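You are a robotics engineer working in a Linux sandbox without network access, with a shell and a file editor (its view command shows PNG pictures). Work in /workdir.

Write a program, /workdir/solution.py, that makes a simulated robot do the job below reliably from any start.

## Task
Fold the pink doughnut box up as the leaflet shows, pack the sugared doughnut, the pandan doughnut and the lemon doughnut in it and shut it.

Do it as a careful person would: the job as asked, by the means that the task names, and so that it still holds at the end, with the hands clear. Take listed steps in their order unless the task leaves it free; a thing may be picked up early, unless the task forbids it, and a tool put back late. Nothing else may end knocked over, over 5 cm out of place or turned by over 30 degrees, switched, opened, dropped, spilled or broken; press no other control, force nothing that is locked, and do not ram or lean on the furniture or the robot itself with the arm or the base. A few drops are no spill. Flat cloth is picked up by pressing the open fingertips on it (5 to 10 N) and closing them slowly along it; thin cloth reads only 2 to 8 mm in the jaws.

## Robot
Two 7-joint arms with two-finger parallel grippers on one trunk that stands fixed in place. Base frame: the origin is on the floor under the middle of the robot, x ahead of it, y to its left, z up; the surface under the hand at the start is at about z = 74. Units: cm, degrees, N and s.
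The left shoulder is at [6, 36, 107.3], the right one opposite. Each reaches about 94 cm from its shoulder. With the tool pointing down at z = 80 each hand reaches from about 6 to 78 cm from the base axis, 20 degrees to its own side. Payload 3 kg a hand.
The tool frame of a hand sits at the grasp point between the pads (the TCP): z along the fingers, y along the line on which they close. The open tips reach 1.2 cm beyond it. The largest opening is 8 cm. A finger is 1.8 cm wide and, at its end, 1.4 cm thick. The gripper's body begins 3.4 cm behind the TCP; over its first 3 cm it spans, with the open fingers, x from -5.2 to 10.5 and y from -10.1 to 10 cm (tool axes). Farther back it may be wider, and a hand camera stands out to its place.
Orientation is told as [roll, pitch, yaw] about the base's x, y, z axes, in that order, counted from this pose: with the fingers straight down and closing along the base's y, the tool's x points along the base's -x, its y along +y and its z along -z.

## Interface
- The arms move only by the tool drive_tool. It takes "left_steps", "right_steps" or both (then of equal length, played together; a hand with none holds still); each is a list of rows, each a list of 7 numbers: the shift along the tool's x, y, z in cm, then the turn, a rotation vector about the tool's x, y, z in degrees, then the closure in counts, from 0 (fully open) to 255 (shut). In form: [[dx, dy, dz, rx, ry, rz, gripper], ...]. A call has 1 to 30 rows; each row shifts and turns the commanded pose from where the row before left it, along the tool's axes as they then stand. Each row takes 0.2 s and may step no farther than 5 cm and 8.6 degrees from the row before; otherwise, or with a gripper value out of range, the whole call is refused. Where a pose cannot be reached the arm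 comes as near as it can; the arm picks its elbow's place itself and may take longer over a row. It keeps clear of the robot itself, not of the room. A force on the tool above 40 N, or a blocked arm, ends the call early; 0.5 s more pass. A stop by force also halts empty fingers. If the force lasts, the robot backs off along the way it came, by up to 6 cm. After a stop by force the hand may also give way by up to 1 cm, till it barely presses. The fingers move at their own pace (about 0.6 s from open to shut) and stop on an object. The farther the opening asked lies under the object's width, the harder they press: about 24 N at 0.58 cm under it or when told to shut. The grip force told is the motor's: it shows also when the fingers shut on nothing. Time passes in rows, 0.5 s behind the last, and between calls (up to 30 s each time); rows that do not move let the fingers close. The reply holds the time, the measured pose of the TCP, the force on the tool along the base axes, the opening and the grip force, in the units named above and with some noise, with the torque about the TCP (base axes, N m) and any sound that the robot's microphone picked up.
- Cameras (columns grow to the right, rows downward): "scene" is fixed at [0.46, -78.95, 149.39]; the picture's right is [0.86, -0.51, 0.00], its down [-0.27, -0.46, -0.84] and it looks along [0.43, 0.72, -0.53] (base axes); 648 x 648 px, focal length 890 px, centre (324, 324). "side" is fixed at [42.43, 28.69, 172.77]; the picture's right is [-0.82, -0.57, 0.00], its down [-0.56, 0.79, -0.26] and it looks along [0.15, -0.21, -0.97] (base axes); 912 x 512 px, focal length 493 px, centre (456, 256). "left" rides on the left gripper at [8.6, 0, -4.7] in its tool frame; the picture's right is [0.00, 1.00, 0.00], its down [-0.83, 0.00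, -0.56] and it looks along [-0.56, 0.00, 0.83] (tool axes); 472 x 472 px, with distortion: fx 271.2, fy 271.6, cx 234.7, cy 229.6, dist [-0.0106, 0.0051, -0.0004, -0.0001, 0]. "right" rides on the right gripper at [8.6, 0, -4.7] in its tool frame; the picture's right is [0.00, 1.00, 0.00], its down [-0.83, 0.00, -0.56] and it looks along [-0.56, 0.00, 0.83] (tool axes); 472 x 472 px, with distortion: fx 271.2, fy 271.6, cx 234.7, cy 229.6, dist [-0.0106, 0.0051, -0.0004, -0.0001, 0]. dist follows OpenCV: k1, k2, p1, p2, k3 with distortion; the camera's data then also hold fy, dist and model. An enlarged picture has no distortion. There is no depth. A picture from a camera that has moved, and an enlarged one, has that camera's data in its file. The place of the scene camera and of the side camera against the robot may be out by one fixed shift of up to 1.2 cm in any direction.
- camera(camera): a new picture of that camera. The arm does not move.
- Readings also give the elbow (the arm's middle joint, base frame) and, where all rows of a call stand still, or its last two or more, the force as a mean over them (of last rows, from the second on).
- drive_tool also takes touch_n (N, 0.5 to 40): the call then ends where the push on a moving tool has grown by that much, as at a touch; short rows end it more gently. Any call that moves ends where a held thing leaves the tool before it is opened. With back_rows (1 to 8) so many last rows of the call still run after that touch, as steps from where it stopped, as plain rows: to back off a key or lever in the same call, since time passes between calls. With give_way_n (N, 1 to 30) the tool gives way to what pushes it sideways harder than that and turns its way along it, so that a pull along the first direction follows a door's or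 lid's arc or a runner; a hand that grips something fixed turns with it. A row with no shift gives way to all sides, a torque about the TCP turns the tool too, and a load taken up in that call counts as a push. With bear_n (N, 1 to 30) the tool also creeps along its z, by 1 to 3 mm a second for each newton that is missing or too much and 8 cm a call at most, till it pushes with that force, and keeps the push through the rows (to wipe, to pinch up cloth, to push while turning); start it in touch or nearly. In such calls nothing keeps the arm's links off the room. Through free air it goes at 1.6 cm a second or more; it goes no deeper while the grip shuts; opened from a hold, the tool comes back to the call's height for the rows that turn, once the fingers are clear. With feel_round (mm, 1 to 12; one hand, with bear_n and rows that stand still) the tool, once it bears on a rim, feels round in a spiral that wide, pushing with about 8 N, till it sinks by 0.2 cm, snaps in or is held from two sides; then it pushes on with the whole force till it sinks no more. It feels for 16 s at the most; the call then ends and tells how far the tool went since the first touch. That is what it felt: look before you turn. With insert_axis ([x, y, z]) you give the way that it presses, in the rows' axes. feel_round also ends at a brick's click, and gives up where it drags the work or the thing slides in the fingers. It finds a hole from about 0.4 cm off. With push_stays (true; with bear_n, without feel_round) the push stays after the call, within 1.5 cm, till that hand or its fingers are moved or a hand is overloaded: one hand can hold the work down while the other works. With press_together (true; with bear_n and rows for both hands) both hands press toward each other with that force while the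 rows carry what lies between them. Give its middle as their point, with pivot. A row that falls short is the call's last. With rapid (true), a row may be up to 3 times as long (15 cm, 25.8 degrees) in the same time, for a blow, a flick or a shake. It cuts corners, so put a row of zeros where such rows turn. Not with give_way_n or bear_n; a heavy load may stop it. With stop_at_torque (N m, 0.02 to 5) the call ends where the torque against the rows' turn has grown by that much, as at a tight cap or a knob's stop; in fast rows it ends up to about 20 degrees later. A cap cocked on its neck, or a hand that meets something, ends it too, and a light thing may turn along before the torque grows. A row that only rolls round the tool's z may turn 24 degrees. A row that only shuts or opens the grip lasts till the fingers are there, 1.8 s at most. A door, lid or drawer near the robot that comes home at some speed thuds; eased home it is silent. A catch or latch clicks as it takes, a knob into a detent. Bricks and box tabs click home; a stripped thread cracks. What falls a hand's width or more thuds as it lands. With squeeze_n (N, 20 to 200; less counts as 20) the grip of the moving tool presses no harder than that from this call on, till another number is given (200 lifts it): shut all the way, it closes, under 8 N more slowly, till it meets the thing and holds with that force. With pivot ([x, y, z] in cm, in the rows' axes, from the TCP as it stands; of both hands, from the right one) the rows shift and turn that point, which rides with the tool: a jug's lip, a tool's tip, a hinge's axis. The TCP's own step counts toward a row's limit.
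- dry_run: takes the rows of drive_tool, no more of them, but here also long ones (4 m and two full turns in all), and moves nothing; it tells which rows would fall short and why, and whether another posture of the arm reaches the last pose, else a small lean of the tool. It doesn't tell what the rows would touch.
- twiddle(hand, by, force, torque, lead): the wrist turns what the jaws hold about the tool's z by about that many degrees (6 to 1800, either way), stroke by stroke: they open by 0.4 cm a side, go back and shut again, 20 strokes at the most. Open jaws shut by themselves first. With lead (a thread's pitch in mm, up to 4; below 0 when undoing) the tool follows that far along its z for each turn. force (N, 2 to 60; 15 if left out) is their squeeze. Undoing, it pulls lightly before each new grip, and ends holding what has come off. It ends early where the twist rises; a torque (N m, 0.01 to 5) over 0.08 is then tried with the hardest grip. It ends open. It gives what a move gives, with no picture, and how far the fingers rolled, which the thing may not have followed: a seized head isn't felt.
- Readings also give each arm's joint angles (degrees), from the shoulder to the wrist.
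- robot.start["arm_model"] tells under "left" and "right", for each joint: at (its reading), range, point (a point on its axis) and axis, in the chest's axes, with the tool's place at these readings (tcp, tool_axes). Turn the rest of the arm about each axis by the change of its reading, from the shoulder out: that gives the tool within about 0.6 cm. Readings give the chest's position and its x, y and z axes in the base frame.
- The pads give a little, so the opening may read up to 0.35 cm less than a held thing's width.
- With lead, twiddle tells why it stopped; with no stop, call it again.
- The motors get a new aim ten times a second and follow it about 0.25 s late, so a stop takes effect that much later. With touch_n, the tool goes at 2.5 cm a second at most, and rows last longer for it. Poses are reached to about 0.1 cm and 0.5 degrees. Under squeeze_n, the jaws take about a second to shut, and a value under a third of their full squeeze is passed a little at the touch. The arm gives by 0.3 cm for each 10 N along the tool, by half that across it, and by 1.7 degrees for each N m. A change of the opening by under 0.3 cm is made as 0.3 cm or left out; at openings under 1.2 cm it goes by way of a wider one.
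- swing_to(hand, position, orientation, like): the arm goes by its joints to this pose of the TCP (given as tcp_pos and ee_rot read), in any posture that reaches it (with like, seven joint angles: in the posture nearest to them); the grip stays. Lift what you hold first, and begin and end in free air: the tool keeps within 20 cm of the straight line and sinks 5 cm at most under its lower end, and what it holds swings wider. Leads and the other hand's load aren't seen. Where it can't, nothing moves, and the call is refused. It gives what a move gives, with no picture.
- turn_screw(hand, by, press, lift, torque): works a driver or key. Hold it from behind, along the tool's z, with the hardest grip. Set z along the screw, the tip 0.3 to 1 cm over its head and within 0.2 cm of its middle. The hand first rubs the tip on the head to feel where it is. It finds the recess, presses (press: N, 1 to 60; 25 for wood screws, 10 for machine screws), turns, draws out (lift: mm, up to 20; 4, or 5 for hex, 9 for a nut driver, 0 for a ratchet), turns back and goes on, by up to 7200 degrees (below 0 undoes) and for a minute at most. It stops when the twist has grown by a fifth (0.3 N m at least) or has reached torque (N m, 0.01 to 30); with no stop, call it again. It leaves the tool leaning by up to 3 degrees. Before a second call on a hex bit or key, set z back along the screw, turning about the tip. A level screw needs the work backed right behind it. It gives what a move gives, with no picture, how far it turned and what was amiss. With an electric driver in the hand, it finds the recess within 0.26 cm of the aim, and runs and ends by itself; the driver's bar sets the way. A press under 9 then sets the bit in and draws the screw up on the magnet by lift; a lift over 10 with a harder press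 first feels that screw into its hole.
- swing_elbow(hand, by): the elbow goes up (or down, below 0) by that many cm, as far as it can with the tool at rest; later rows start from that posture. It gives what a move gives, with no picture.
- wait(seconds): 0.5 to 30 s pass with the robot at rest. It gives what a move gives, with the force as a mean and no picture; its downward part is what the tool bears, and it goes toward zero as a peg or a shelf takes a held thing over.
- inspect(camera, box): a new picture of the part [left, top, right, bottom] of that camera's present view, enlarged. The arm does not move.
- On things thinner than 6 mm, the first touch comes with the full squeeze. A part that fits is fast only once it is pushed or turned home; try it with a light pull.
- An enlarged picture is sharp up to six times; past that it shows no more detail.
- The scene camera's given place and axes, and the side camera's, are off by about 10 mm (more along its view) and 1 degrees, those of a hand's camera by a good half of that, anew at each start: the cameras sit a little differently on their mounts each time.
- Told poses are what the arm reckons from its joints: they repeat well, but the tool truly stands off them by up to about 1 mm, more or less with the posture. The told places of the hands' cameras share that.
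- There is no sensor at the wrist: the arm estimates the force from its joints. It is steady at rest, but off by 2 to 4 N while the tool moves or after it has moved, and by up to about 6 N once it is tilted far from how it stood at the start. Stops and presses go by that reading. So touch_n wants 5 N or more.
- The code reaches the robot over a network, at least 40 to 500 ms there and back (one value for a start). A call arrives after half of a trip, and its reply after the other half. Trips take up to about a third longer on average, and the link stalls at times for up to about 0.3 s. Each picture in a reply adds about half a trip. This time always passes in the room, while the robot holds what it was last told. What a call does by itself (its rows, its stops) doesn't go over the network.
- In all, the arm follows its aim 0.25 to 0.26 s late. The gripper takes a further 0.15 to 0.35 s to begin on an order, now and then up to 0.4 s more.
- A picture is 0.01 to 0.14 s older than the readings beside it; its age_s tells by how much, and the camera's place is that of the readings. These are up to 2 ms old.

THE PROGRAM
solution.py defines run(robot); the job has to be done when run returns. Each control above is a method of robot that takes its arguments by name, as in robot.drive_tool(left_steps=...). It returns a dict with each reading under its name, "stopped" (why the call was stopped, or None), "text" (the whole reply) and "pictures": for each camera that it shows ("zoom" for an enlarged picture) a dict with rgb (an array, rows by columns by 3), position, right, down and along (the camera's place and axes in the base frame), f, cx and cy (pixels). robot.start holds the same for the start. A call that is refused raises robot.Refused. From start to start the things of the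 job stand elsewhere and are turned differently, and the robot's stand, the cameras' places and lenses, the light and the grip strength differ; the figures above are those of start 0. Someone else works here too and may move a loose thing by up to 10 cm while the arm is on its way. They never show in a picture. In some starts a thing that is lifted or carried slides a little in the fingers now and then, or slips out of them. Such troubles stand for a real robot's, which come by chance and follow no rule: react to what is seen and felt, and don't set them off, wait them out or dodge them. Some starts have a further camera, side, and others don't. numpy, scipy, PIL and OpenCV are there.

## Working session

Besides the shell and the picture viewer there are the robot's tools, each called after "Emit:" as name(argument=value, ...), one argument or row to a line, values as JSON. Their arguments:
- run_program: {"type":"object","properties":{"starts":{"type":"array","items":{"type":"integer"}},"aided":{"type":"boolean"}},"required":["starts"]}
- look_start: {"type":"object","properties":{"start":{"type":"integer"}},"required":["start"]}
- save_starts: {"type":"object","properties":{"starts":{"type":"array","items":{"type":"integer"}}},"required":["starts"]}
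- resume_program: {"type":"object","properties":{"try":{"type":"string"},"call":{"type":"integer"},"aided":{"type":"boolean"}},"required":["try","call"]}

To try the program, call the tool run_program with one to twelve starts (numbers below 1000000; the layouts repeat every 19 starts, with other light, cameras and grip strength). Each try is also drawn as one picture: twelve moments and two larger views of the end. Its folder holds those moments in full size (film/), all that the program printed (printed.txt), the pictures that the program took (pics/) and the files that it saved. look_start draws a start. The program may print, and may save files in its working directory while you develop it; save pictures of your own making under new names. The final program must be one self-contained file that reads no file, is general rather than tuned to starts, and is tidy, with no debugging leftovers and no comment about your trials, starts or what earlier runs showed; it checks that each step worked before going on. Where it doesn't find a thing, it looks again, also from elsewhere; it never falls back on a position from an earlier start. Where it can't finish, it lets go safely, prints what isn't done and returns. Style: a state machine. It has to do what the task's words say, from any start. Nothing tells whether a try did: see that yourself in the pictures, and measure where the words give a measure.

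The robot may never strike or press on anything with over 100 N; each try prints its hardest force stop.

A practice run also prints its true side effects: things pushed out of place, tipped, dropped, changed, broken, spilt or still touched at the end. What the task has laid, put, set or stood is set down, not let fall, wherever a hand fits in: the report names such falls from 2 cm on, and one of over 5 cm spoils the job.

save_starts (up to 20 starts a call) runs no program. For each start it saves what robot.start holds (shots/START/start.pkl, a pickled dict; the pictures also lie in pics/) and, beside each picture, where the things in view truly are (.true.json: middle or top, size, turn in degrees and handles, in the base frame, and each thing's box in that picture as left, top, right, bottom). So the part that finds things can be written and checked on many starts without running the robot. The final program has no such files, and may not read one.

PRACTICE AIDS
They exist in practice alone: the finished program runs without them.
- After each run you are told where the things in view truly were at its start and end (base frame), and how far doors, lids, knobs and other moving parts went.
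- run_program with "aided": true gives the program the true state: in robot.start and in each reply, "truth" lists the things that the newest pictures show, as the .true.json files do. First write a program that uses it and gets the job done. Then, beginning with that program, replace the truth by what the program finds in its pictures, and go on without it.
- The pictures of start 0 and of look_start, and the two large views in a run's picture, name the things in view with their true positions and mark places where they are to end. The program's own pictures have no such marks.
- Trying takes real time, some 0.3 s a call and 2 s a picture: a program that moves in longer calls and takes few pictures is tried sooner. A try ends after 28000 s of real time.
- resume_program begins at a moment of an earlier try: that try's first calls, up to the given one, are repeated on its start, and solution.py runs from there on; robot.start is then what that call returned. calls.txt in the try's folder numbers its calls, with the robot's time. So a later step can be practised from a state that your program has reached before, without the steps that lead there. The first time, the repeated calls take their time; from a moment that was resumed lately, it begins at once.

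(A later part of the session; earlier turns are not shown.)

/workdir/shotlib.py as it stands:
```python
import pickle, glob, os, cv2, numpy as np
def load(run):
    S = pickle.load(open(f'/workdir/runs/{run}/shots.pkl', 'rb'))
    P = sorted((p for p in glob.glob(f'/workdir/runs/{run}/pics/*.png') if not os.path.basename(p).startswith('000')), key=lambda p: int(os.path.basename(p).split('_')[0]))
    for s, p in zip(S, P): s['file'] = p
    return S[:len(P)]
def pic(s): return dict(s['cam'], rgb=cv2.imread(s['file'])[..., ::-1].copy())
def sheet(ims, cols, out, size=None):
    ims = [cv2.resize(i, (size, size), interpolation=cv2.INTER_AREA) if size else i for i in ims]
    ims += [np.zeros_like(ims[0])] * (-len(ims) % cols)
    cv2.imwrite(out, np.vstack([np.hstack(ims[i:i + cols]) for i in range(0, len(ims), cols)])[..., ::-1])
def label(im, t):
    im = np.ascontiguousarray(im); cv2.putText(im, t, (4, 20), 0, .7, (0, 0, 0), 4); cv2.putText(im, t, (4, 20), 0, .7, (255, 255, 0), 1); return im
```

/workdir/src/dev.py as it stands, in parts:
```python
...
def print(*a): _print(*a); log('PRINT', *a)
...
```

```bash
cd /workdir; python3 - <<'E'
import pickle,os,cv2,numpy as np
import shotlib as L
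S=pickle.load(open('runs/078_start147/shots.pkl','rb'))
have=set(os.listdir('runs/078_start147/pics'))
print([(s['n'],s['hand'][0],(s['pose'][0]).round().tolist()) for s in S if 336<=s['n']<=356])
ims=[]
for n in ('352_right','354_right','356_right','358_right','351_left','367_left'):
    ims.append(L.label(cv2.imread(f'runs/078_start147/pics/{n}.png')[...,::-1],n))
L.sheet(ims,3,'/tmp/a.png')
E
grep -B22 "PRINT pack" runs/078_start148/log.txt | sed -E 's/J\([^)]*\)//g; s/^([0-9]+) [a-z_]+\/([a-z_]+\/)?/\1 /; s/ box\([^)]*\)y-?[01]\??//' | grep -v "t[0-9]*  *$" | cut -c1-120;  grep -A12 "PRINT pack" runs/078_start148/log.txt | grep "doughnut "
```

```text
[(336, 'l', [45.0, 44.0, 109.0]), (337, 'r', [45.0, 2.0, 109.0]), (339, 'r', [36.0, -28.0, 102.0]), (340, 'l', [45.0, 44.0, 109.0]), (342, 'r', [45.0, 15.0, 102.0]), (343, 'l', [45.0, 44.0, 109.0]), (345, 'r', [43.0, 1.0, 102.0]), (346, 'l', [45.0, 44.0, 109.0]), (348, 'r', [36.0, -40.0, 102.0]), (349, 'l', [45.0, 44.0, 109.0]), (351, 'r', [42.0, -41.0, 102.0]), (352, 'l', [45.0, 44.0, 109.0]), (354, 'r', [36.0, 18.0, 102.0]), (355, 'l', [45.0, 44.0, 109.0])]
362 hover t956 R(48.4,8.9,28.1)F(1,-1,-1)w7.5 
   doughnut lemon True [48.93 18.65  2.3 ] [ 0.   -0.08  0.  ]
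364 take t958 R(49.0,18.7,14.3)F(1,-2,0)w7.5 
   doughnut lemon True [48.81 18.8   2.3 ] [0.14 0.05 0.  ]
366 take t960 R(49.0,18.8,8.3)F(1,-1,1)w7.5 
   doughnut lemon True [48.41 17.79  2.3 ] [ 1.92 -0.7   0.  ]
368 take t962 R(48.6,17.8,3.1)F(1,-1,-0)w7.5 
369 grip_doughnut t963 R(48.6,17.8,3.1)F(1,-1,-0)w5.7 
370 grip_doughnut t964 R(48.6,17.8,3.1)F(1,-1,-1)w5.2 
372 grip_doughnut t967 R(48.6,17.8,3.1)F(1,-1,-0)w5.7 
373 grip_doughnut t968 R(48.6,17.8,3.1)F(1,-1,-0)w5.2 
375 grip_doughnut t970 R(48.6,17.8,3.1)F(1,-1,-0)w5.7 
376 grip_doughnut t972 R(48.6,17.8,3.1)F(1,-1,-0)w5.0 
378 grip_doughnut t974 R(48.6,17.8,3.1)F(1,-1,-1)w5.7 
379 grip_doughnut t976 R(48.6,17.8,3.1)F(1,-1,-0)w5.0 
381 grip_doughnut t978 R(48.6,17.8,3.1)F(1,-1,-1)w5.7 
382 grip_doughnut t980 R(48.6,17.8,3.1)F(1,-1,-1)w4.8 
PRINT pack lemon: there is no doughnut in the jaws
PRINT pack lemon: there is no doughnut in the jaws
   doughnut lemon True [48.35 15.22  2.3 ] [0.01 0.   0.  ]
   doughnut lemon True [48.35 15.33  2.3 ] [0.12 0.01 0.  ]
   doughnut lemon True [48.45 15.12  2.3 ] [-0.08 -0.1   0.  ]
```

View /tmp/a.png

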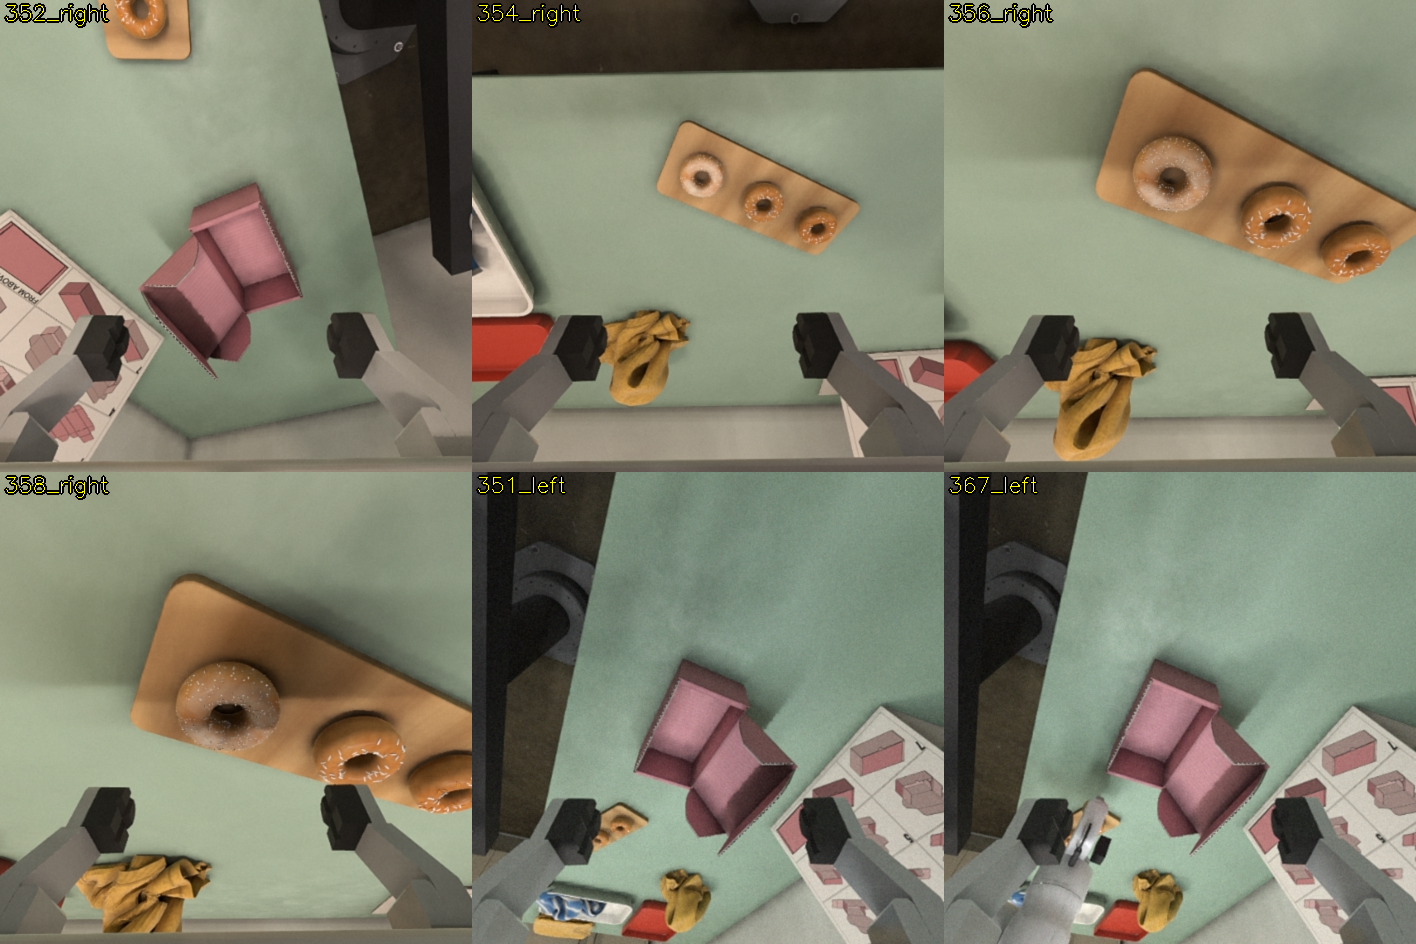

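```bash
cd /workdir; python3 - <<'E'
import cv2
import shotlib as L
ims=[L.label(cv2.imread(f'runs/078_start147/pics/{n}.png')[...,::-1],n) for n in ('378_right','377_left','383_right','386_right','395_right','384_left')]
L.sheet(ims,3,'/tmp/a.png')
E
ls runs/079_start155/pics | grep png | tr '\n' ' '
```

```text
000_left.png 000_right.png 000_scene.png 000_side.png 002_left.png 003_right.png 006_left.png 007_right.png 010_left.png 011_right.png 014_right.png 019_left.png 063_left.png 064_right.png 066_right.png 068_right.png 070_right.png 112_right.png 118_right.png 120_right.png 122_right.png 149_right.png 155_right.png 157_right.png 159_right.png 188_right.png 
```

View /tmp/a.png

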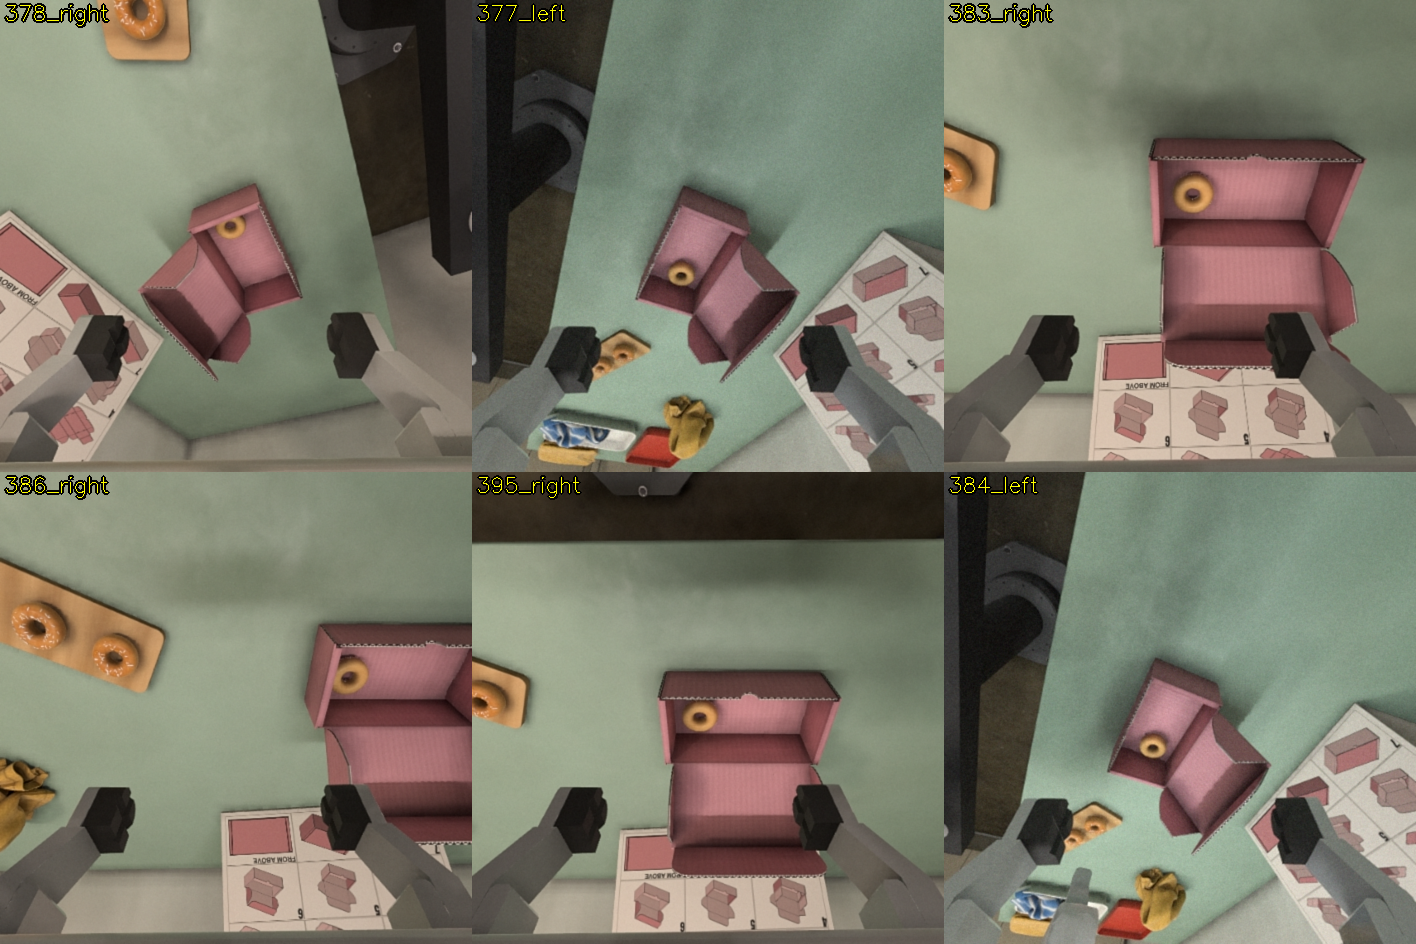

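```bash
cd /workdir && ls && wc -l src/*.py && cat src/core.py
```

```text
__pycache__
build.sh
c4.py
clear.py
fake.py
lg
lib0.py
lib1.py
mont.py
ortho.py
pics
rect.py
runs
shotlib.py
shots
solution.py
src
src_068
src_071
src_072
src_072b
src_073
src_078
src_old
start0
t5.py
v
vt.py
w
   25 src/aided.py
  202 src/core.py
   79 src/dev.py
   31 src/exp.py
  342 src/eyes.py
  439 src/job.py
  396 src/moves.py
  330 src/steps.py
 1844 total
import re
import numpy as np
import cv2
from collections import Counter, namedtuple
from contextlib import suppress
from scipy.optimize import least_squares
from scipy.spatial.transform import Rotation

# ---------------------------------------------------------------- geometry
UP = np.array([0., 0., 1.])
DOWNWARD = np.diag([-1., 1., -1.])
SIDE = {'left': -1, 'right': 1}
OTHER = {'left': 'right', 'right': 'left'}
Pose = namedtuple('Pose', 'p R width', defaults=[None])


class Trouble(Exception):
    """A step did not work."""


def sin(a):
    return np.sin(np.radians(a))


def cos(a):
    return np.cos(np.radians(a))


def unit(v):
    v = np.asarray(v, float)
    return v / np.linalg.norm(v)


def about(axis, angle):
    return Rotation.from_rotvec(unit(axis) * np.radians(angle)).as_matrix()


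def wrap(a):
    return (a + 180) % 360 - 180


def ramp(a, *knots):
    """Interpolates between knots given as a0, value0, a1, value1, ..."""
    return float(np.interp(a, knots[0::2], knots[1::2]))


def raised(pose, by):
    return pose._replace(p=pose.p + UP * by)


def turned(pose, axis, angle, centre):
    Q = about(axis, angle)
    return Pose(centre + Q @ (pose.p - centre), Q @ pose.R, pose.width)


class Frame:
    """A level frame that stands on the table."""

    def __init__(self, origin, yaw):
        self.o, self.yaw, self.R = np.array(origin, float), float(yaw), about(UP, yaw)

    def world(self, p):
        return self.o + np.asarray(p, float) @ self.R.T

    def local(self, p):
        return (np.asarray(p, float) - self.o) @ self.R

    def child(self, x, y, yaw=0):
        return Frame(self.world([x, y, 0]), self.yaw + yaw)

    def pose(self, p, camera, lean=0, toward=None, at=(0, 0, 0), width=None):
        """The tool pose that has its point `at` on p. Upright, the hand has its camera on the
        bearing `camera`; from there it leans by `lean` to the bearing `toward`."""
        toward = camera if toward is None else toward
        R = self.R @ about([-sin(toward), cos(toward), 0], lean) @ about(UP, camera - 180) @ DOWNWARD
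        return Pose(self.world(p) - R @ np.asarray(at, float), R, width)


class End:
    """The box's frame as the hand that works at one end has it: x points out of that end, y to the lid."""

    def __init__(self, box, hand):
        self.box, self.hand, self.other, self.k = box, hand, OTHER[hand], SIDE[hand]

    def bearing(self, b):
        return b if self.k > 0 else 180 - b

    def pose(self, p, camera, lean=0, toward=None, at=(0, 0, 0), width=None):
        toward = camera if toward is None else toward
        return self.box.pose([self.k * p[0], p[1], p[2]], self.bearing(camera), lean, self.bearing(toward),
                             (at[0], self.k * at[1], at[2]), width)


# ---------------------------------------------------------------- motion
SHOULDER = {'left': (6, 36), 'right': (6, -36)}


class Hands:
    """Drives both tools through poses in the base frame and keeps track of their aims."""

    def __init__(self, robot):
        self.robot, self.reply, self.heard = robot, robot.start, 0
        self.closure = {h: self.counts(self.width(h)) for h in SIDE}
        self.aim = {h: self.pose(h) for h in SIDE}

    @staticmethod
    def counts(width):
        return int(round(255 * (1 - np.clip(width, 0, 8) / 8)))

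    def pose(self, hand):
        R = Rotation.from_euler('xyz', self.reply[hand + '_ee_rot'], degrees=True).as_matrix()
        return Pose(np.array(self.reply[hand + '_tcp_pos'], float), R @ DOWNWARD)

    def force(self, hand):
        return np.array(self.reply[hand + '_wrist_force'], float)

    def width(self, hand):
        return float(self.reply[hand + '_grip_width'])

    def cut(self, ways, step, turn):
        """Cuts the ways into poses one row apart, in step with each other."""
        legs = max(len(w) for w in ways.values())
        ways = {h: [self.aim[h]] + list(w) + [w[-1]] * (legs - len(w)) for h, w in ways.items()}
        poses = {h: [] for h in ways}
        for i in range(legs):
            shift = {h: w[i + 1].p - w[i].p for h, w in ways.items()}
            spin = {h: Rotation.from_matrix(w[i].R.T @ w[i + 1].R).as_rotvec() for h, w in ways.items()}
            n = max(max(np.linalg.norm(shift[h]) / step, np.degrees(np.linalg.norm(spin[h])) / turn) for h in ways)
            n = max(1, int(np.ceil(n - 1e-6)))
            for h, w in ways.items():
                poses[h] += [Pose(w[i].p + shift[h] * k / n, w[i].R @ Rotation.from_rotvec(spin[h] * k / n).as_matrix(),
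                                  w[i + 1].width) for k in range(1, n + 1)]
        return poses

    def rows(self, hand, poses):
        rows, last, closure = [], self.aim[hand], self.closure[hand]
        for pose in poses:
            closure = closure if pose.width is None else self.counts(pose.width)
            spin = Rotation.from_matrix(last.R.T @ pose.R).as_rotvec(degrees=True)
            rows.append([*map(float, last.R.T @ (pose.p - last.p)), *map(float, spin), closure])
            last = pose
        return rows

    def move(self, ways, step=4.5, turn=8.):
        """Follows the ways. If card springs out of the jaws or jolts the hand, which ends a call,
        the rest is driven anew."""
        poses, jolts = self.cut(ways, step, turn), 0
        while any(poses.values()):
            rows = {h: self.rows(h, p[:30]) for h, p in poses.items()}
            self.note(self.robot.drive_tool(**{h + '_steps': r for h, r in rows.items()}))
            stopped, short = self.reply['stopped'], 'short' in self.reply['text']
            done = int(re.search(r'row (\d+)', stopped).group(1)) if stopped and 'row ' in stopped else 30
            for h, r in rows.items():
                self.closure[h], self.aim[h] = r[:done][-1][6], poses[h][:done][-1]._replace(width=None)
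            poses = {h: p[done:] for h, p in poses.items()}
            if stopped or short:
                meant, self.aim = self.aim, {h: self.pose(h) for h in SIDE}
                jolts += self.jolted(meant)
                if short or jolts > 3 or not ('held thing' in stopped or self.jolted(meant)):
                    raise Trouble(stopped or 'a pose is out of reach')
                poses = self.cut({h: [meant[h]] + poses.get(h, []) for h in SIDE}, step, turn)

    def note(self, reply):
        self.reply = reply
        self.heard += reply['text'].count('click')

    def jolted(self, meant):
        """Tells a brief jolt, after which both hands are still about where they should be, from an obstacle."""
        force = re.search(r'limit at (\d+) N', self.reply['stopped'] or '')
        return bool(force) and int(force.group(1)) < 44 and all(
            np.linalg.norm(self.pose(h).p - meant[h].p) < 1.6 for h in SIDE)

    def settle(self, hand):
        """In free air: swings a strayed elbow back to the outer side and takes the aim from the readings."""
        joints, (x, y) = np.array(self.reply[hand + '_joint angles']), self.pose(hand).p[:2] - SHOULDER[hand]
        strayed = joints[0] - (np.degrees(np.arctan2(SIDE[hand] * y, x)) - 12)
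        if not -30 < strayed < 16:
            with suppress(self.robot.Refused):
                self.note(self.robot.swing_to(hand=hand, position=list(self.reply[hand + '_tcp_pos']),
                                              orientation=list(self.reply[hand + '_ee_rot']),
                                              like=list(joints + strayed * np.array([-1, 0, 1, 0, 0, 0, 0]))))
        self.aim[hand] = self.pose(hand)

    def go(self, hand, *poses, **options):
        self.move({hand: poses}, **options)

    def shifted(self, hand, by, width=None):
        return Pose(self.aim[hand].p + np.asarray(by, float), self.aim[hand].R, width)

    def wait(self, seconds):
        for start in np.arange(0, seconds, 30):
            self.note(self.robot.wait(seconds=float(min(30, seconds - start))))

    def press(self, hand, pose, force):
        """Comes down on the pose from just above it and bears on with about that force."""
        self.go(hand, raised(pose, .8))
        idle = self.force(hand)[2]
        self.go(hand, raised(pose, -force / 45), step=.3)
        for _ in range(3):
            missing = force - (self.force(hand)[2] - idle)
            if abs(missing) > 3:
                self.go(hand, self.shifted(hand, -UP * np.clip(missing / 40, -.3, .3)), step=.15)
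```

```bash
cd /workdir && cat src/moves.py
```

```text
# ---------------------------------------------------------------- hand movements on the card
TIP, FLANK, FINGER = 1.25, .88, 1.38    # a fingertip: its reach past the TCP, half its width, its thickness


def underside(r, a):
    """The point at radius r on the outer face of a panel that stands at angle a, in its hinge's frame."""
    return [r * cos(a) + HALF * sin(a), 0, HALF + r * sin(a) - HALF * cos(a)]


def pusher(hinge, reach, a, lean, overlap):
    """Shut fingers behind a panel of that reach: its edge lies on their flank, later their tip on its face."""
    if a < 90 - lean:
        return hinge.pose(underside(reach, a), 0, lean, at=(-FLANK, 0, TIP - overlap), width=0)
    return hinge.pose(underside(reach - overlap, a), 0, lean, at=(-FLANK, 0, TIP), width=0)


def presser(box, x, y, bearing, height=0.):
    """Open fingers with the lower edges of their tips at that height over the flat card."""
    return box.pose([x, y, 2 * HALF + height], bearing, 25, at=(FLANK, 0, TIP), width=8)


class Lift:
    """Walks the shut fingertips down the cut edge of a flat panel, corner by corner, till it lies on their flank."""
    STEP = .55
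    YAW, ROLL = np.degrees(np.arcsin([.2 / FINGER, STEP / 2 / FINGER]))

    def __init__(self, hinge, reach, leaned=1.8):
        self.hinge, self.reach, self.leaned, self.push = hinge, reach, leaned, 0.

    def corner(self, k, x, z, yaw, roll, lean=0, up=0):
        return self.hinge.pose([x, k * FINGER, z], yaw, np.hypot(roll, lean), np.degrees(np.arctan2(-roll, lean)),
                               at=(-FLANK, -k * FINGER, TIP - up), width=0)

    def ready(self):
        return self.corner(1, self.reach + 1.2, 2.5, self.YAW, 0)

    def feel_edge(self, H, hand):
        """Finds the table, then slides along just over it till the card's edge pushes back."""
        def skim(x, z):
            H.go(hand, self.corner(1, x, z, self.YAW, 0), step=.15)
            return H.pose(hand).p[2] - H.aim[hand].p[2], H.force(hand) @ self.hinge.R[:, 0]
        H.go(hand, self.corner(1, self.reach + 1.2, .4, self.YAW, 0), step=.4)
        table = np.clip(skim(self.reach + 1.2, -.25)[0] - .25, -.15, .15)
        skim(self.reach + 1.2, table + .1)
        lag, idle = skim(self.reach + .7, table + .04)
        for self.push in np.arange(-.3, 1.3, .15):
            if skim(self.reach - self.push, table + .04 - np.clip(lag, -.1, .1))[1] > idle + 5:
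                break
        return idle

    def walk(self, H, hand):
        idle = self.feel_edge(H, hand)
        near, top = self.reach - self.push, self.STEP + .2
        self.push += .15
        H.go(hand, self.corner(1, near - .05, top, self.YAW, self.ROLL), self.corner(1, near - .1, top, 0, self.ROLL),
             self.corner(-1, near - .15, .2, -self.YAW, self.ROLL), step=.2, turn=3)
        self.push -= np.clip((H.force(hand) @ self.hinge.R[:, 0] - idle - 6) / 30, 0, .2)

    def at(self, height, ease=0., overlap=STEP):
        x = np.sqrt(self.reach ** 2 - height ** 2) - self.push + ease
        k = ramp(height, .7, 1, 1.4, 0)
        return self.corner(-1, x, height + .2, -self.YAW * k, self.ROLL * k,
                           ramp(height, .6, 0, self.leaned, 27), overlap)


HEIGHTS = (.8, 1, 1.2, 1.4, 1.6, 1.8, 2.2, 2.8, 3.4, 4, 5, 6, 7, 8.5, 10)


def lift_front(H, hand, hinge):
    """Raises the flat front wall and lets it down to where it rests."""
    lift = Lift(hinge, 6.5)
    H.go(hand, raised(lift.ready(), 3), lift.ready())
    lift.walk(H, hand)
    H.go(hand, *[lift.at(6.5 * sin(a), ramp(a, 25, 0, 45, .5), ramp(a, 25, .55, 60, 1.3))
                    for a in (6, 7.5, *range(9, 20, 2), 22, 25, 28, 31, *range(35, 61, 5))])
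    H.go(hand, *[pusher(hinge, 6.5, a, 27, 1) for a in (50, 40, 30, 20)], pusher(hinge, 9, 20, 27, 1), step=1)


def crease_front(H, hand, hinge, first):
    """Bends the front wall far over and holds it there, so that it springs back to upright."""
    def way(a):
        return pusher(hinge, 6.5, a, ramp(a, 70, 27, 120, 15), 1.3)
    beyond = pusher(hinge, 9, first, 27, 1.3)
    H.go(hand, raised(beyond, 3), beyond)
    H.go(hand, *map(way, [*range(first, 140, 5), *range(141, 154, 3)]), step=1)
    H.wait(60)
    H.go(hand, *map(way, range(145, 59, -10)), step=1.5)
    H.go(hand, H.shifted(hand, 5 * UP))


def fold_back(H, box, angle):
    """Raises back wall, lid and tuck flap as one sheet, and creases the back wall's hinge. A finger that slid
    inward under load would buckle the lid's hinge, so the sheet is let go before each hold nearer to its foot."""
    reach, outer, middle = 23.35, box.child(4.5, 5.65, 90), box.child(0, 5.65, 90)

    def swing(poses, seconds):
        H.go('left', *poses, step=2)
        H.wait(seconds)
        H.go('left', *poses[::-1], step=2.5)
    if angle < 8:
        lift = Lift(outer, reach)
        H.go('left', raised(lift.ready(), 20), raised(lift.ready(), 8), lift.ready())
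        lift.walk(H, 'left')
        H.go('left', *map(lift.at, HEIGHTS))
        swing([pusher(outer, reach - lift.push, a, 27, .6) for a in range(30, 76, 5)], 10)
        angle = 22
    if angle < 66:
        first = int(max(8, angle - 10))
        beyond = pusher(middle, reach + 3, first, 27, .6)
        H.go('left', raised(beyond, 24 - reach * sin(first)), beyond)
        swing([pusher(middle, reach - .2, a, 27, 2.6) for a in [*range(first, 140, 6), 140]], 15)

    def foot(a, radius=5.5):
        return pusher(middle, reach, a, ramp(a, 60, 36, 90, 27, 120, 27, 140, 18), reach - radius)
    way = raised(foot(56, 22), 12), foot(56, 22), foot(56)
    H.go('left', *way)
    swing([foot(a) for a in [*range(60, 130, 5), *range(130, 151, 2)]], 60)
    H.go('left', *way[::-1])


def front_grip(E, firm, y=-5.7, z=0., width=0):
    """On the front wall: in its middle to tow the box, or near the other end to hold it firmly."""
    x, height, lean = (-5.5 - .4 * z, 4.7, 20) if firm else (0, 4.2, -12 * E.k)
    return E.pose([x, y, height + z], 180, lean, width=width)


def pinch_front(H, E, firm):
    """The hand of the other end takes the front wall; for a firm hold it then presses it down."""
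    z = .35 * firm
    H.go(E.other, front_grip(E, firm, -7.5, 5, 7), front_grip(E, firm, -7.2, z, 7), front_grip(E, firm, z=z, width=5),
         front_grip(E, firm, z=z), step=1.5)
    H.go(E.other, front_grip(E, firm, z=z), front_grip(E, firm), step=.2)
    if not .1 < H.width(E.other) < .7:
        raise Trouble('the front wall is not in the jaws')


def side_grip(E, y=-3.1, z=0., width=0):
    return E.pose([-10.5, y, 5.2 + z], -90, 30, width=width)


def pinch_side(H, E):
    """The hand of the other end takes the finished side wall there and presses it down."""
    H.go(E.other, side_grip(E, z=1.8, width=4.5), side_grip(E, z=.3, width=4.5), side_grip(E, z=.3), step=1.5)
    H.go(E.other, side_grip(E, z=.3), side_grip(E), step=.2)
    if not .5 < H.width(E.other) < 1.3:
        raise Trouble('the side wall is not in the jaws')


def rim_press(E, height=0.):
    return E.pose([-10.95, 0, 6.77 + height], 180, 38, at=(.7 - FLANK, 0, TIP), width=8)


def fold_front_ear(H, E):
    """The back of one open finger sweeps the ear far in and holds it there."""
    def way(e):
        touch = np.array([10.5, -5.65]) + 3.4 * np.array([cos(e), sin(e)]) + HALF * np.array([sin(e), -cos(e)])
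        return E.pose([*touch, 3.7], -90, at=(-FLANK * np.clip(cos(e) * 3, -1, 1), ramp(e, 0, 4.7, 20, 6.2), 0), width=8)
    H.go(E.hand, E.pose([26, -8, 22], -90, width=8), raised(way(-35), 5))
    H.go(E.hand, way(-35), step=2)
    H.go(E.hand, *map(way, range(-20, 151, 10)), step=1)
    H.wait(20)
    H.go(E.hand, *map(way, range(140, 49, -10)), step=1.5)
    H.go(E.hand, E.pose([26, -5, 12], -90, width=8))


def level(E, x, y, z, width=0):
    """A hand that lies almost level and points in from the end, under the lid's wing."""
    return E.pose([x, y, z], 180, 69, 0, width=width)


def lay_hand(H, E, y, width):
    H.go(E.hand, E.pose([26, 0, 16], -90, width=width), E.pose([26, 4, 12], -135, 35, 0), level(E, 21, y, 6, width))


def stand_hand(H, E):
    H.go(E.hand, E.pose([26, 0, 12], -135, 35, 0), E.pose([28, 0, 16], -90))


def fold_back_ear(H, E):
    """The rear finger draws the ear forward. The open jaws keep the hand's camera in front of the lid's wing."""
    def way(e):
        r, w = 4.4 / cos(e) if e < 10 else ramp(e, 10, 4.4, 60, 3.9, 120, 2.8), ramp(e, 35, 6, 85, 2.2, 100, 0)
        touch = np.array([10.5, 5.65]) + r * np.array([cos(e), -sin(e)]) + HALF * np.array([sin(e), cos(e)])
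        return E.pose([*touch, 4.1], 180, 69, 0, at=(FLANK, w / 2 + ramp(e, 70, 0, 110, FINGER), TIP), width=w)
    lay_hand(H, E, 6.5, 6)
    H.go(E.hand, way(-40), step=1.5)
    H.go(E.hand, *map(way, [*range(-30, 91, 10), *range(95, 156, 5)]), step=1)
    H.wait(20)
    H.go(E.hand, *map(way, range(145, 104, -10)), level(E, 13, 1.5, 3.9), level(E, 21, 1, 6), step=1.5)
    stand_hand(H, E)


def lift_flap(H, E):
    """Raises the flat side flap and lets it down to where it rests."""
    reach, hinge = 13.58, E.box.child(E.k * 10.82, 0, E.bearing(0))
    lift = Lift(hinge, reach, 4.5)
    H.go(E.hand, raised(lift.ready(), 12), lift.ready())
    lift.walk(H, E.hand)
    H.go(E.hand, *map(lift.at, HEIGHTS[:-3]))
    H.go(E.hand, *[pusher(hinge, reach - ramp(a, 30, .6, 70, .2), a, 27, ramp(a, 35, .55, 55, 1.2))
                   for a in range(30, 71, 5)], step=1.5)
    H.wait(15)
    H.go(E.hand, *[pusher(hinge, reach, a, 27, 1.5) for a in range(60, 29, -10)], step=1.5)
    H.go(E.hand, E.pose([27, 0, 8], 0, 20), E.pose([30, 0, 12], -90, width=8))


def astride(E, x, z, lean=0, at=(0, 0, 0), width=8):
    """Jaws across the side wall, tipped toward the front so that the hand stays off the lid."""
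    return turned(E.pose([x, -.8, z], -90, lean, 0, at, width), E.box.R[:, 0], 8, E.box.world([0, -.8, z]))


def rolling(E, a, width=8):
    """The inner finger on the inner wall, which points to the angle a from the top of the upright outer wall."""
    x, _, z = underside(ramp(a, 110, 4.6, 180, 4, 210, 3.4), a)
    return astride(E, 10.35 + x, ramp(a, 180, 7, 230, 6.55) + z, ramp(a, 130, 20, 200, 0),
                   (0, width / 2 + ramp(a, 150, FINGER, 190, 0), TIP), width)


def cradle(E, outer, off=0., width=4.1):
    """The jaws round the rolled flap, whose outer wall stands at that angle."""
    pose = turned(rolling(E, 200, width), E.box.R[:, 1], E.k * (90 - outer), E.box.world([E.k * 10.82, 0, 0]))
    return pose._replace(p=pose.p - off * pose.R[:, 2])


def stand_flap(H, E):
    """One open finger stands the straight flap up and begins to roll its inner wall."""
    def rising(a):
        x, _, z = underside(13.4, a)
        return astride(E, 10.82 + x, z, ramp(a, 30, 0, 60, 20), (0, 4 + FINGER, TIP - 1.6))
    H.go(E.hand, E.pose([30, 0, 24], -45), E.pose([30, 0, 12], -90))
    H.go(E.hand, astride(E, 25.5, 6.6, 0, (0, 4 + FINGER, TIP - 1.6)), rising(29), step=2)
    H.go(E.hand, *map(rising, range(35, 86, 5)), *[rolling(E, a) for a in range(110, 151, 10)], step=1)


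def roll_flap(H, E):
    H.go(E.hand, *[rolling(E, a) for a in range(160, 201, 10)], step=1)
    H.go(E.hand, *[rolling(E, 200, w) for w in (7.5, 7, 6.5, 6, 5.5, 5, 4.5, 4.1)], step=1)


def stand_rolled_flap(H, E, outer):
    """Takes up a flap that has been rolled before and has sprung back to that angle."""
    outer = np.clip(outer, 48, 90)
    over = cradle(E, outer, ramp(outer, 60, 7, 85, 2.2), 6.5)
    H.go(E.hand, E.pose([28, 0, 24], -90), over._replace(p=over.p + E.k * 8 * E.box.R[:, 0]), over)
    H.go(E.hand, cradle(E, outer, 0, 6.5), *[cradle(E, a) for a in np.linspace(outer, 90, 9)], step=1)
    work_wall(H, E, CLAMP[:1])


def unroll_flap(H, E):
    H.go(E.hand, *[cradle(E, a, (90 - a) / 25) for a in range(90, 49, -10)], cradle(E, 50, 8, 6), step=1)


# Stages of the jaws astride the double wall: (x, z, opening).
CLAMP = ((9.05, 4, 3.8), (9.6, 3.8, 2.6), (10.1, 3.9, 1.5), (10.4, 4, 0))
EASE = ((10, 4, 2.6), (9.05, 4, 3.8))


def work_wall(H, E, stages):
    for x, z, width in stages:
        H.go(E.hand, astride(E, x, z, width=width), step=.4)
        H.wait(.5)


def push_home(H, E):
    """The palm presses the clamped wall down, first with the jaws snug and then eased, till its tabs click."""
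    heard = H.heard
    work_wall(H, E, ((10.4, 4, .9),))
    idle = H.force(E.hand)[2]
    work_wall(H, E, ((10.4, 3.1, .9), (10.4, 3.1, 1.6)))
    for _ in range(3):
        missing = 31 - (H.force(E.hand)[2] - idle)
        if H.heard > heard or missing < 3:
            break
        H.go(E.hand, H.shifted(E.hand, -UP * min(missing / 25, .5)), step=.15)
        H.wait(1)


def leave_wall(H, E):
    H.go(E.hand, H.shifted(E.hand, 0, 3), astride(E, 10.4, 8.6, width=3), astride(E, 17, 9), E.pose([24, -3, 16], -90))


def tip_lid(H, E, lid):
    """Bends the upright lid back a little, so that its wing is out of the rising flap's way."""
    def way(a, x=0, z=0):
        return E.pose(np.array([8 + x, 5.4, 6.63 + z]) + 14.5 * along(a), 0, 40, 0, (0, -FINGER, TIP), 0)
    H.go(E.hand, way(lid + 12, 9, 6), way(lid + 12, 3, 1), way(lid + 12))
    H.go(E.hand, *map(way, np.linspace(lid + 6, -28, 8)), step=1.5)
    H.wait(3)
    H.go(E.hand, way(8), way(8, 9, 6), step=2)


def prop_back(H, E, back, lid):
    """The other hand draws the lid's wing forward. That brings the sagging back wall upright and its ear down."""
    def way(x, y, z, lean=45):
        return E.pose([-x, y, z], 180, lean, width=8)
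    wing = 6 + 6.5 * cos(back) + 7.7 * cos(back + lid)
    H.go(E.other, way(14, -8, 20, 35), way(19, wing, 20.5), way(12.6, wing, 14.2))
    H.go(E.other, way(12.6, 1.3 - 7.7 * sin(lid), 14.2), step=.7)
    H.wait(4)


def leave_back(H, E):
    H.go(E.other, E.pose([-12.6, 4, 14.2], 180, 45), E.pose([-19, 4, 20.5], 180, 45), E.pose([-17, -9, 20], 180, 35),
         front_grip(E, True, -9.5, 10, 7))


def fold_wing(H, E, lid):
    """The jaws come in level, bend the wing far in and squeeze it toward the lid."""
    def way(e):
        y = 5.9 + ramp(e, 0, max(0, -6.6 * sin(lid)), 110, 0)
        r = ramp(e, 60, 4.3, 120, 3.4)
        w = min(6.5, r * sin(e) + .3 + ramp(e, 110, 2.8, 156, 0)) if e > 90 else ramp(e, 30, 2, 70, 6.5)
        touch = [9.7 + r * cos(e) + HALF * sin(e), y - r * sin(e) + HALF * cos(e), 13.2]
        return E.pose(touch, 180, 80, 0, at=(FLANK, -w / 2 - ramp(e, 70, FINGER, 110, 0), TIP), width=w)
    H.go(E.hand, E.pose([28, 0, 18], -90, width=2), E.pose([26, 5, 17], -135, 40, 0), E.pose([21, 11.5, 13.4], 180, 80, 0))
    H.go(E.hand, way(-30), step=1.5)
    H.go(E.hand, *map(way, [*range(-20, 131, 10), 138, 146, 156]), step=1)
    H.wait(20)
    H.go(E.hand, *map(way, (140, 120, 100, 80)), step=1.5)
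    H.go(E.hand, E.pose([21, 4, 13.4], 180, 80, 0), E.pose([26, 0, 17], -135, 40, 0), E.pose([28, 0, 18], -90))


def along(a):
    """The direction, in the box's frame, of a lid or tuck flap that has turned by a from upright."""
    return np.array([0, -sin(a), cos(a)])


def fold_tuck(H, E, lid, tuck):
    """Pinches the tuck flap and turns it far over while the lid bends back, which leaves the box wide open."""
    def way(angles, r=4.7, width=0):
        p = np.array([4, 5.85, 6.63]) + 10.95 * along(angles[0]) + r * along(sum(angles))
        return E.pose(p, 0, sum(angles), -90, width=width)
    first, bent = np.array([lid, tuck]), np.array([-73, 127])
    H.go(E.hand, way(first, 13, 7))
    H.go(E.hand, way(first, 4.7, 7), way(first), step=1.5)
    H.wait(.5)
    if not .1 < H.width(E.hand) < .7:
        raise Trouble('the tuck flap is not in the jaws')
    H.go(E.hand, *map(way, np.linspace(first, bent, 21)), step=1, turn=5)
    H.wait(20)
    H.go(E.hand, *map(way, np.linspace(bent, .6 * bent, 8)), step=1)
    if H.width(E.hand) < .1:
        raise Trouble('the tuck flap has slipped out of the jaws')
    H.go(E.hand, way(.6 * bent, 4.7, 5))
    H.go(E.hand, way(.6 * bent, 12, 5), E.pose([20, -2, 32], -45))


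def shut_lid(H, E, lid, tuck):
    """One finger brings the lid over while the other bends the tuck flap in behind the front wall;
    then the first presses the lid home."""
    lid, last, width, hinge = min(lid, 56), 68, 5., np.array([-3, 5.55, 6.63])

    def straddle(a, off=0):
        t = ramp(a, min(lid, -10), tuck, 0, 95, 30, 114, 50, 121, 60, 119, last, 104)
        touch = hinge + 10.95 * along(a) + 3 * along(a + t) + (HALF + off) * along(a + t - 90)
        depth = HALF - (touch - hinge) @ along(a - 90)
        lean = max(-5, a - np.degrees(np.arccos(min(1, depth / width))))
        at = (0, width / 2 + ramp(a + t - lean, 75, FINGER, 105, 0), TIP)
        return E.pose(touch, 0, lean, -90, at, width), lean

    pose, leaned = straddle(last)
    radius = np.hypot(*(E.box.local(pose.p + pose.R @ [0, -E.k * width / 2, TIP]) - hinge)[1:])

    def press(a):
        touch = hinge + (radius + ramp(a, last, 0, 90, 1)) * along(a) + HALF * along(a - 90)
        return E.pose(touch, 0, ramp(a, last, leaned, 78, 2, 88, -5), -90, (0, -width / 2, TIP), width)
    H.go(E.hand, raised(straddle(lid, 2)[0], 8), straddle(lid, 1.5)[0])
    angles = [*np.arange(lid, 30, 4), *range(32, 46, 3), *range(48, last + 1, 2)]
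    H.go(E.hand, *[straddle(a)[0] for a in angles if a >= lid], step=.7)
    H.go(E.hand, *map(press, (70, 72, 74, 76, 78, 82, 86, 88, 90, 92)), step=.5)
    H.wait(30)
    H.go(E.hand, raised(press(92), 1.5), step=.3)
    H.go(E.hand, raised(press(92), 14))


# ---------------------------------------------------------------- hand movements on the doughnuts
def holds_doughnut(H):
    """A light grip's force reads unevenly, so it is read up to three times."""
    for _ in range(3):
        if H.reply['right_grip_force'] > .55:
            return True
        H.wait(.5)
    return False


def grip_doughnut(H, pose):
    """Narrows the jaws, a millimetre more at each go, till they just bear on the soft doughnut."""
    for width in (5.25, 5.15, 5.05, 4.95, 4.85):
        H.go('right', pose._replace(width=5.75))
        H.go('right', *[pose._replace(width=width)] * 3)
        H.wait(.5)
        if H.reply['right_grip_force'] > .8:
            return
    raise Trouble('there is no doughnut in the jaws')
```

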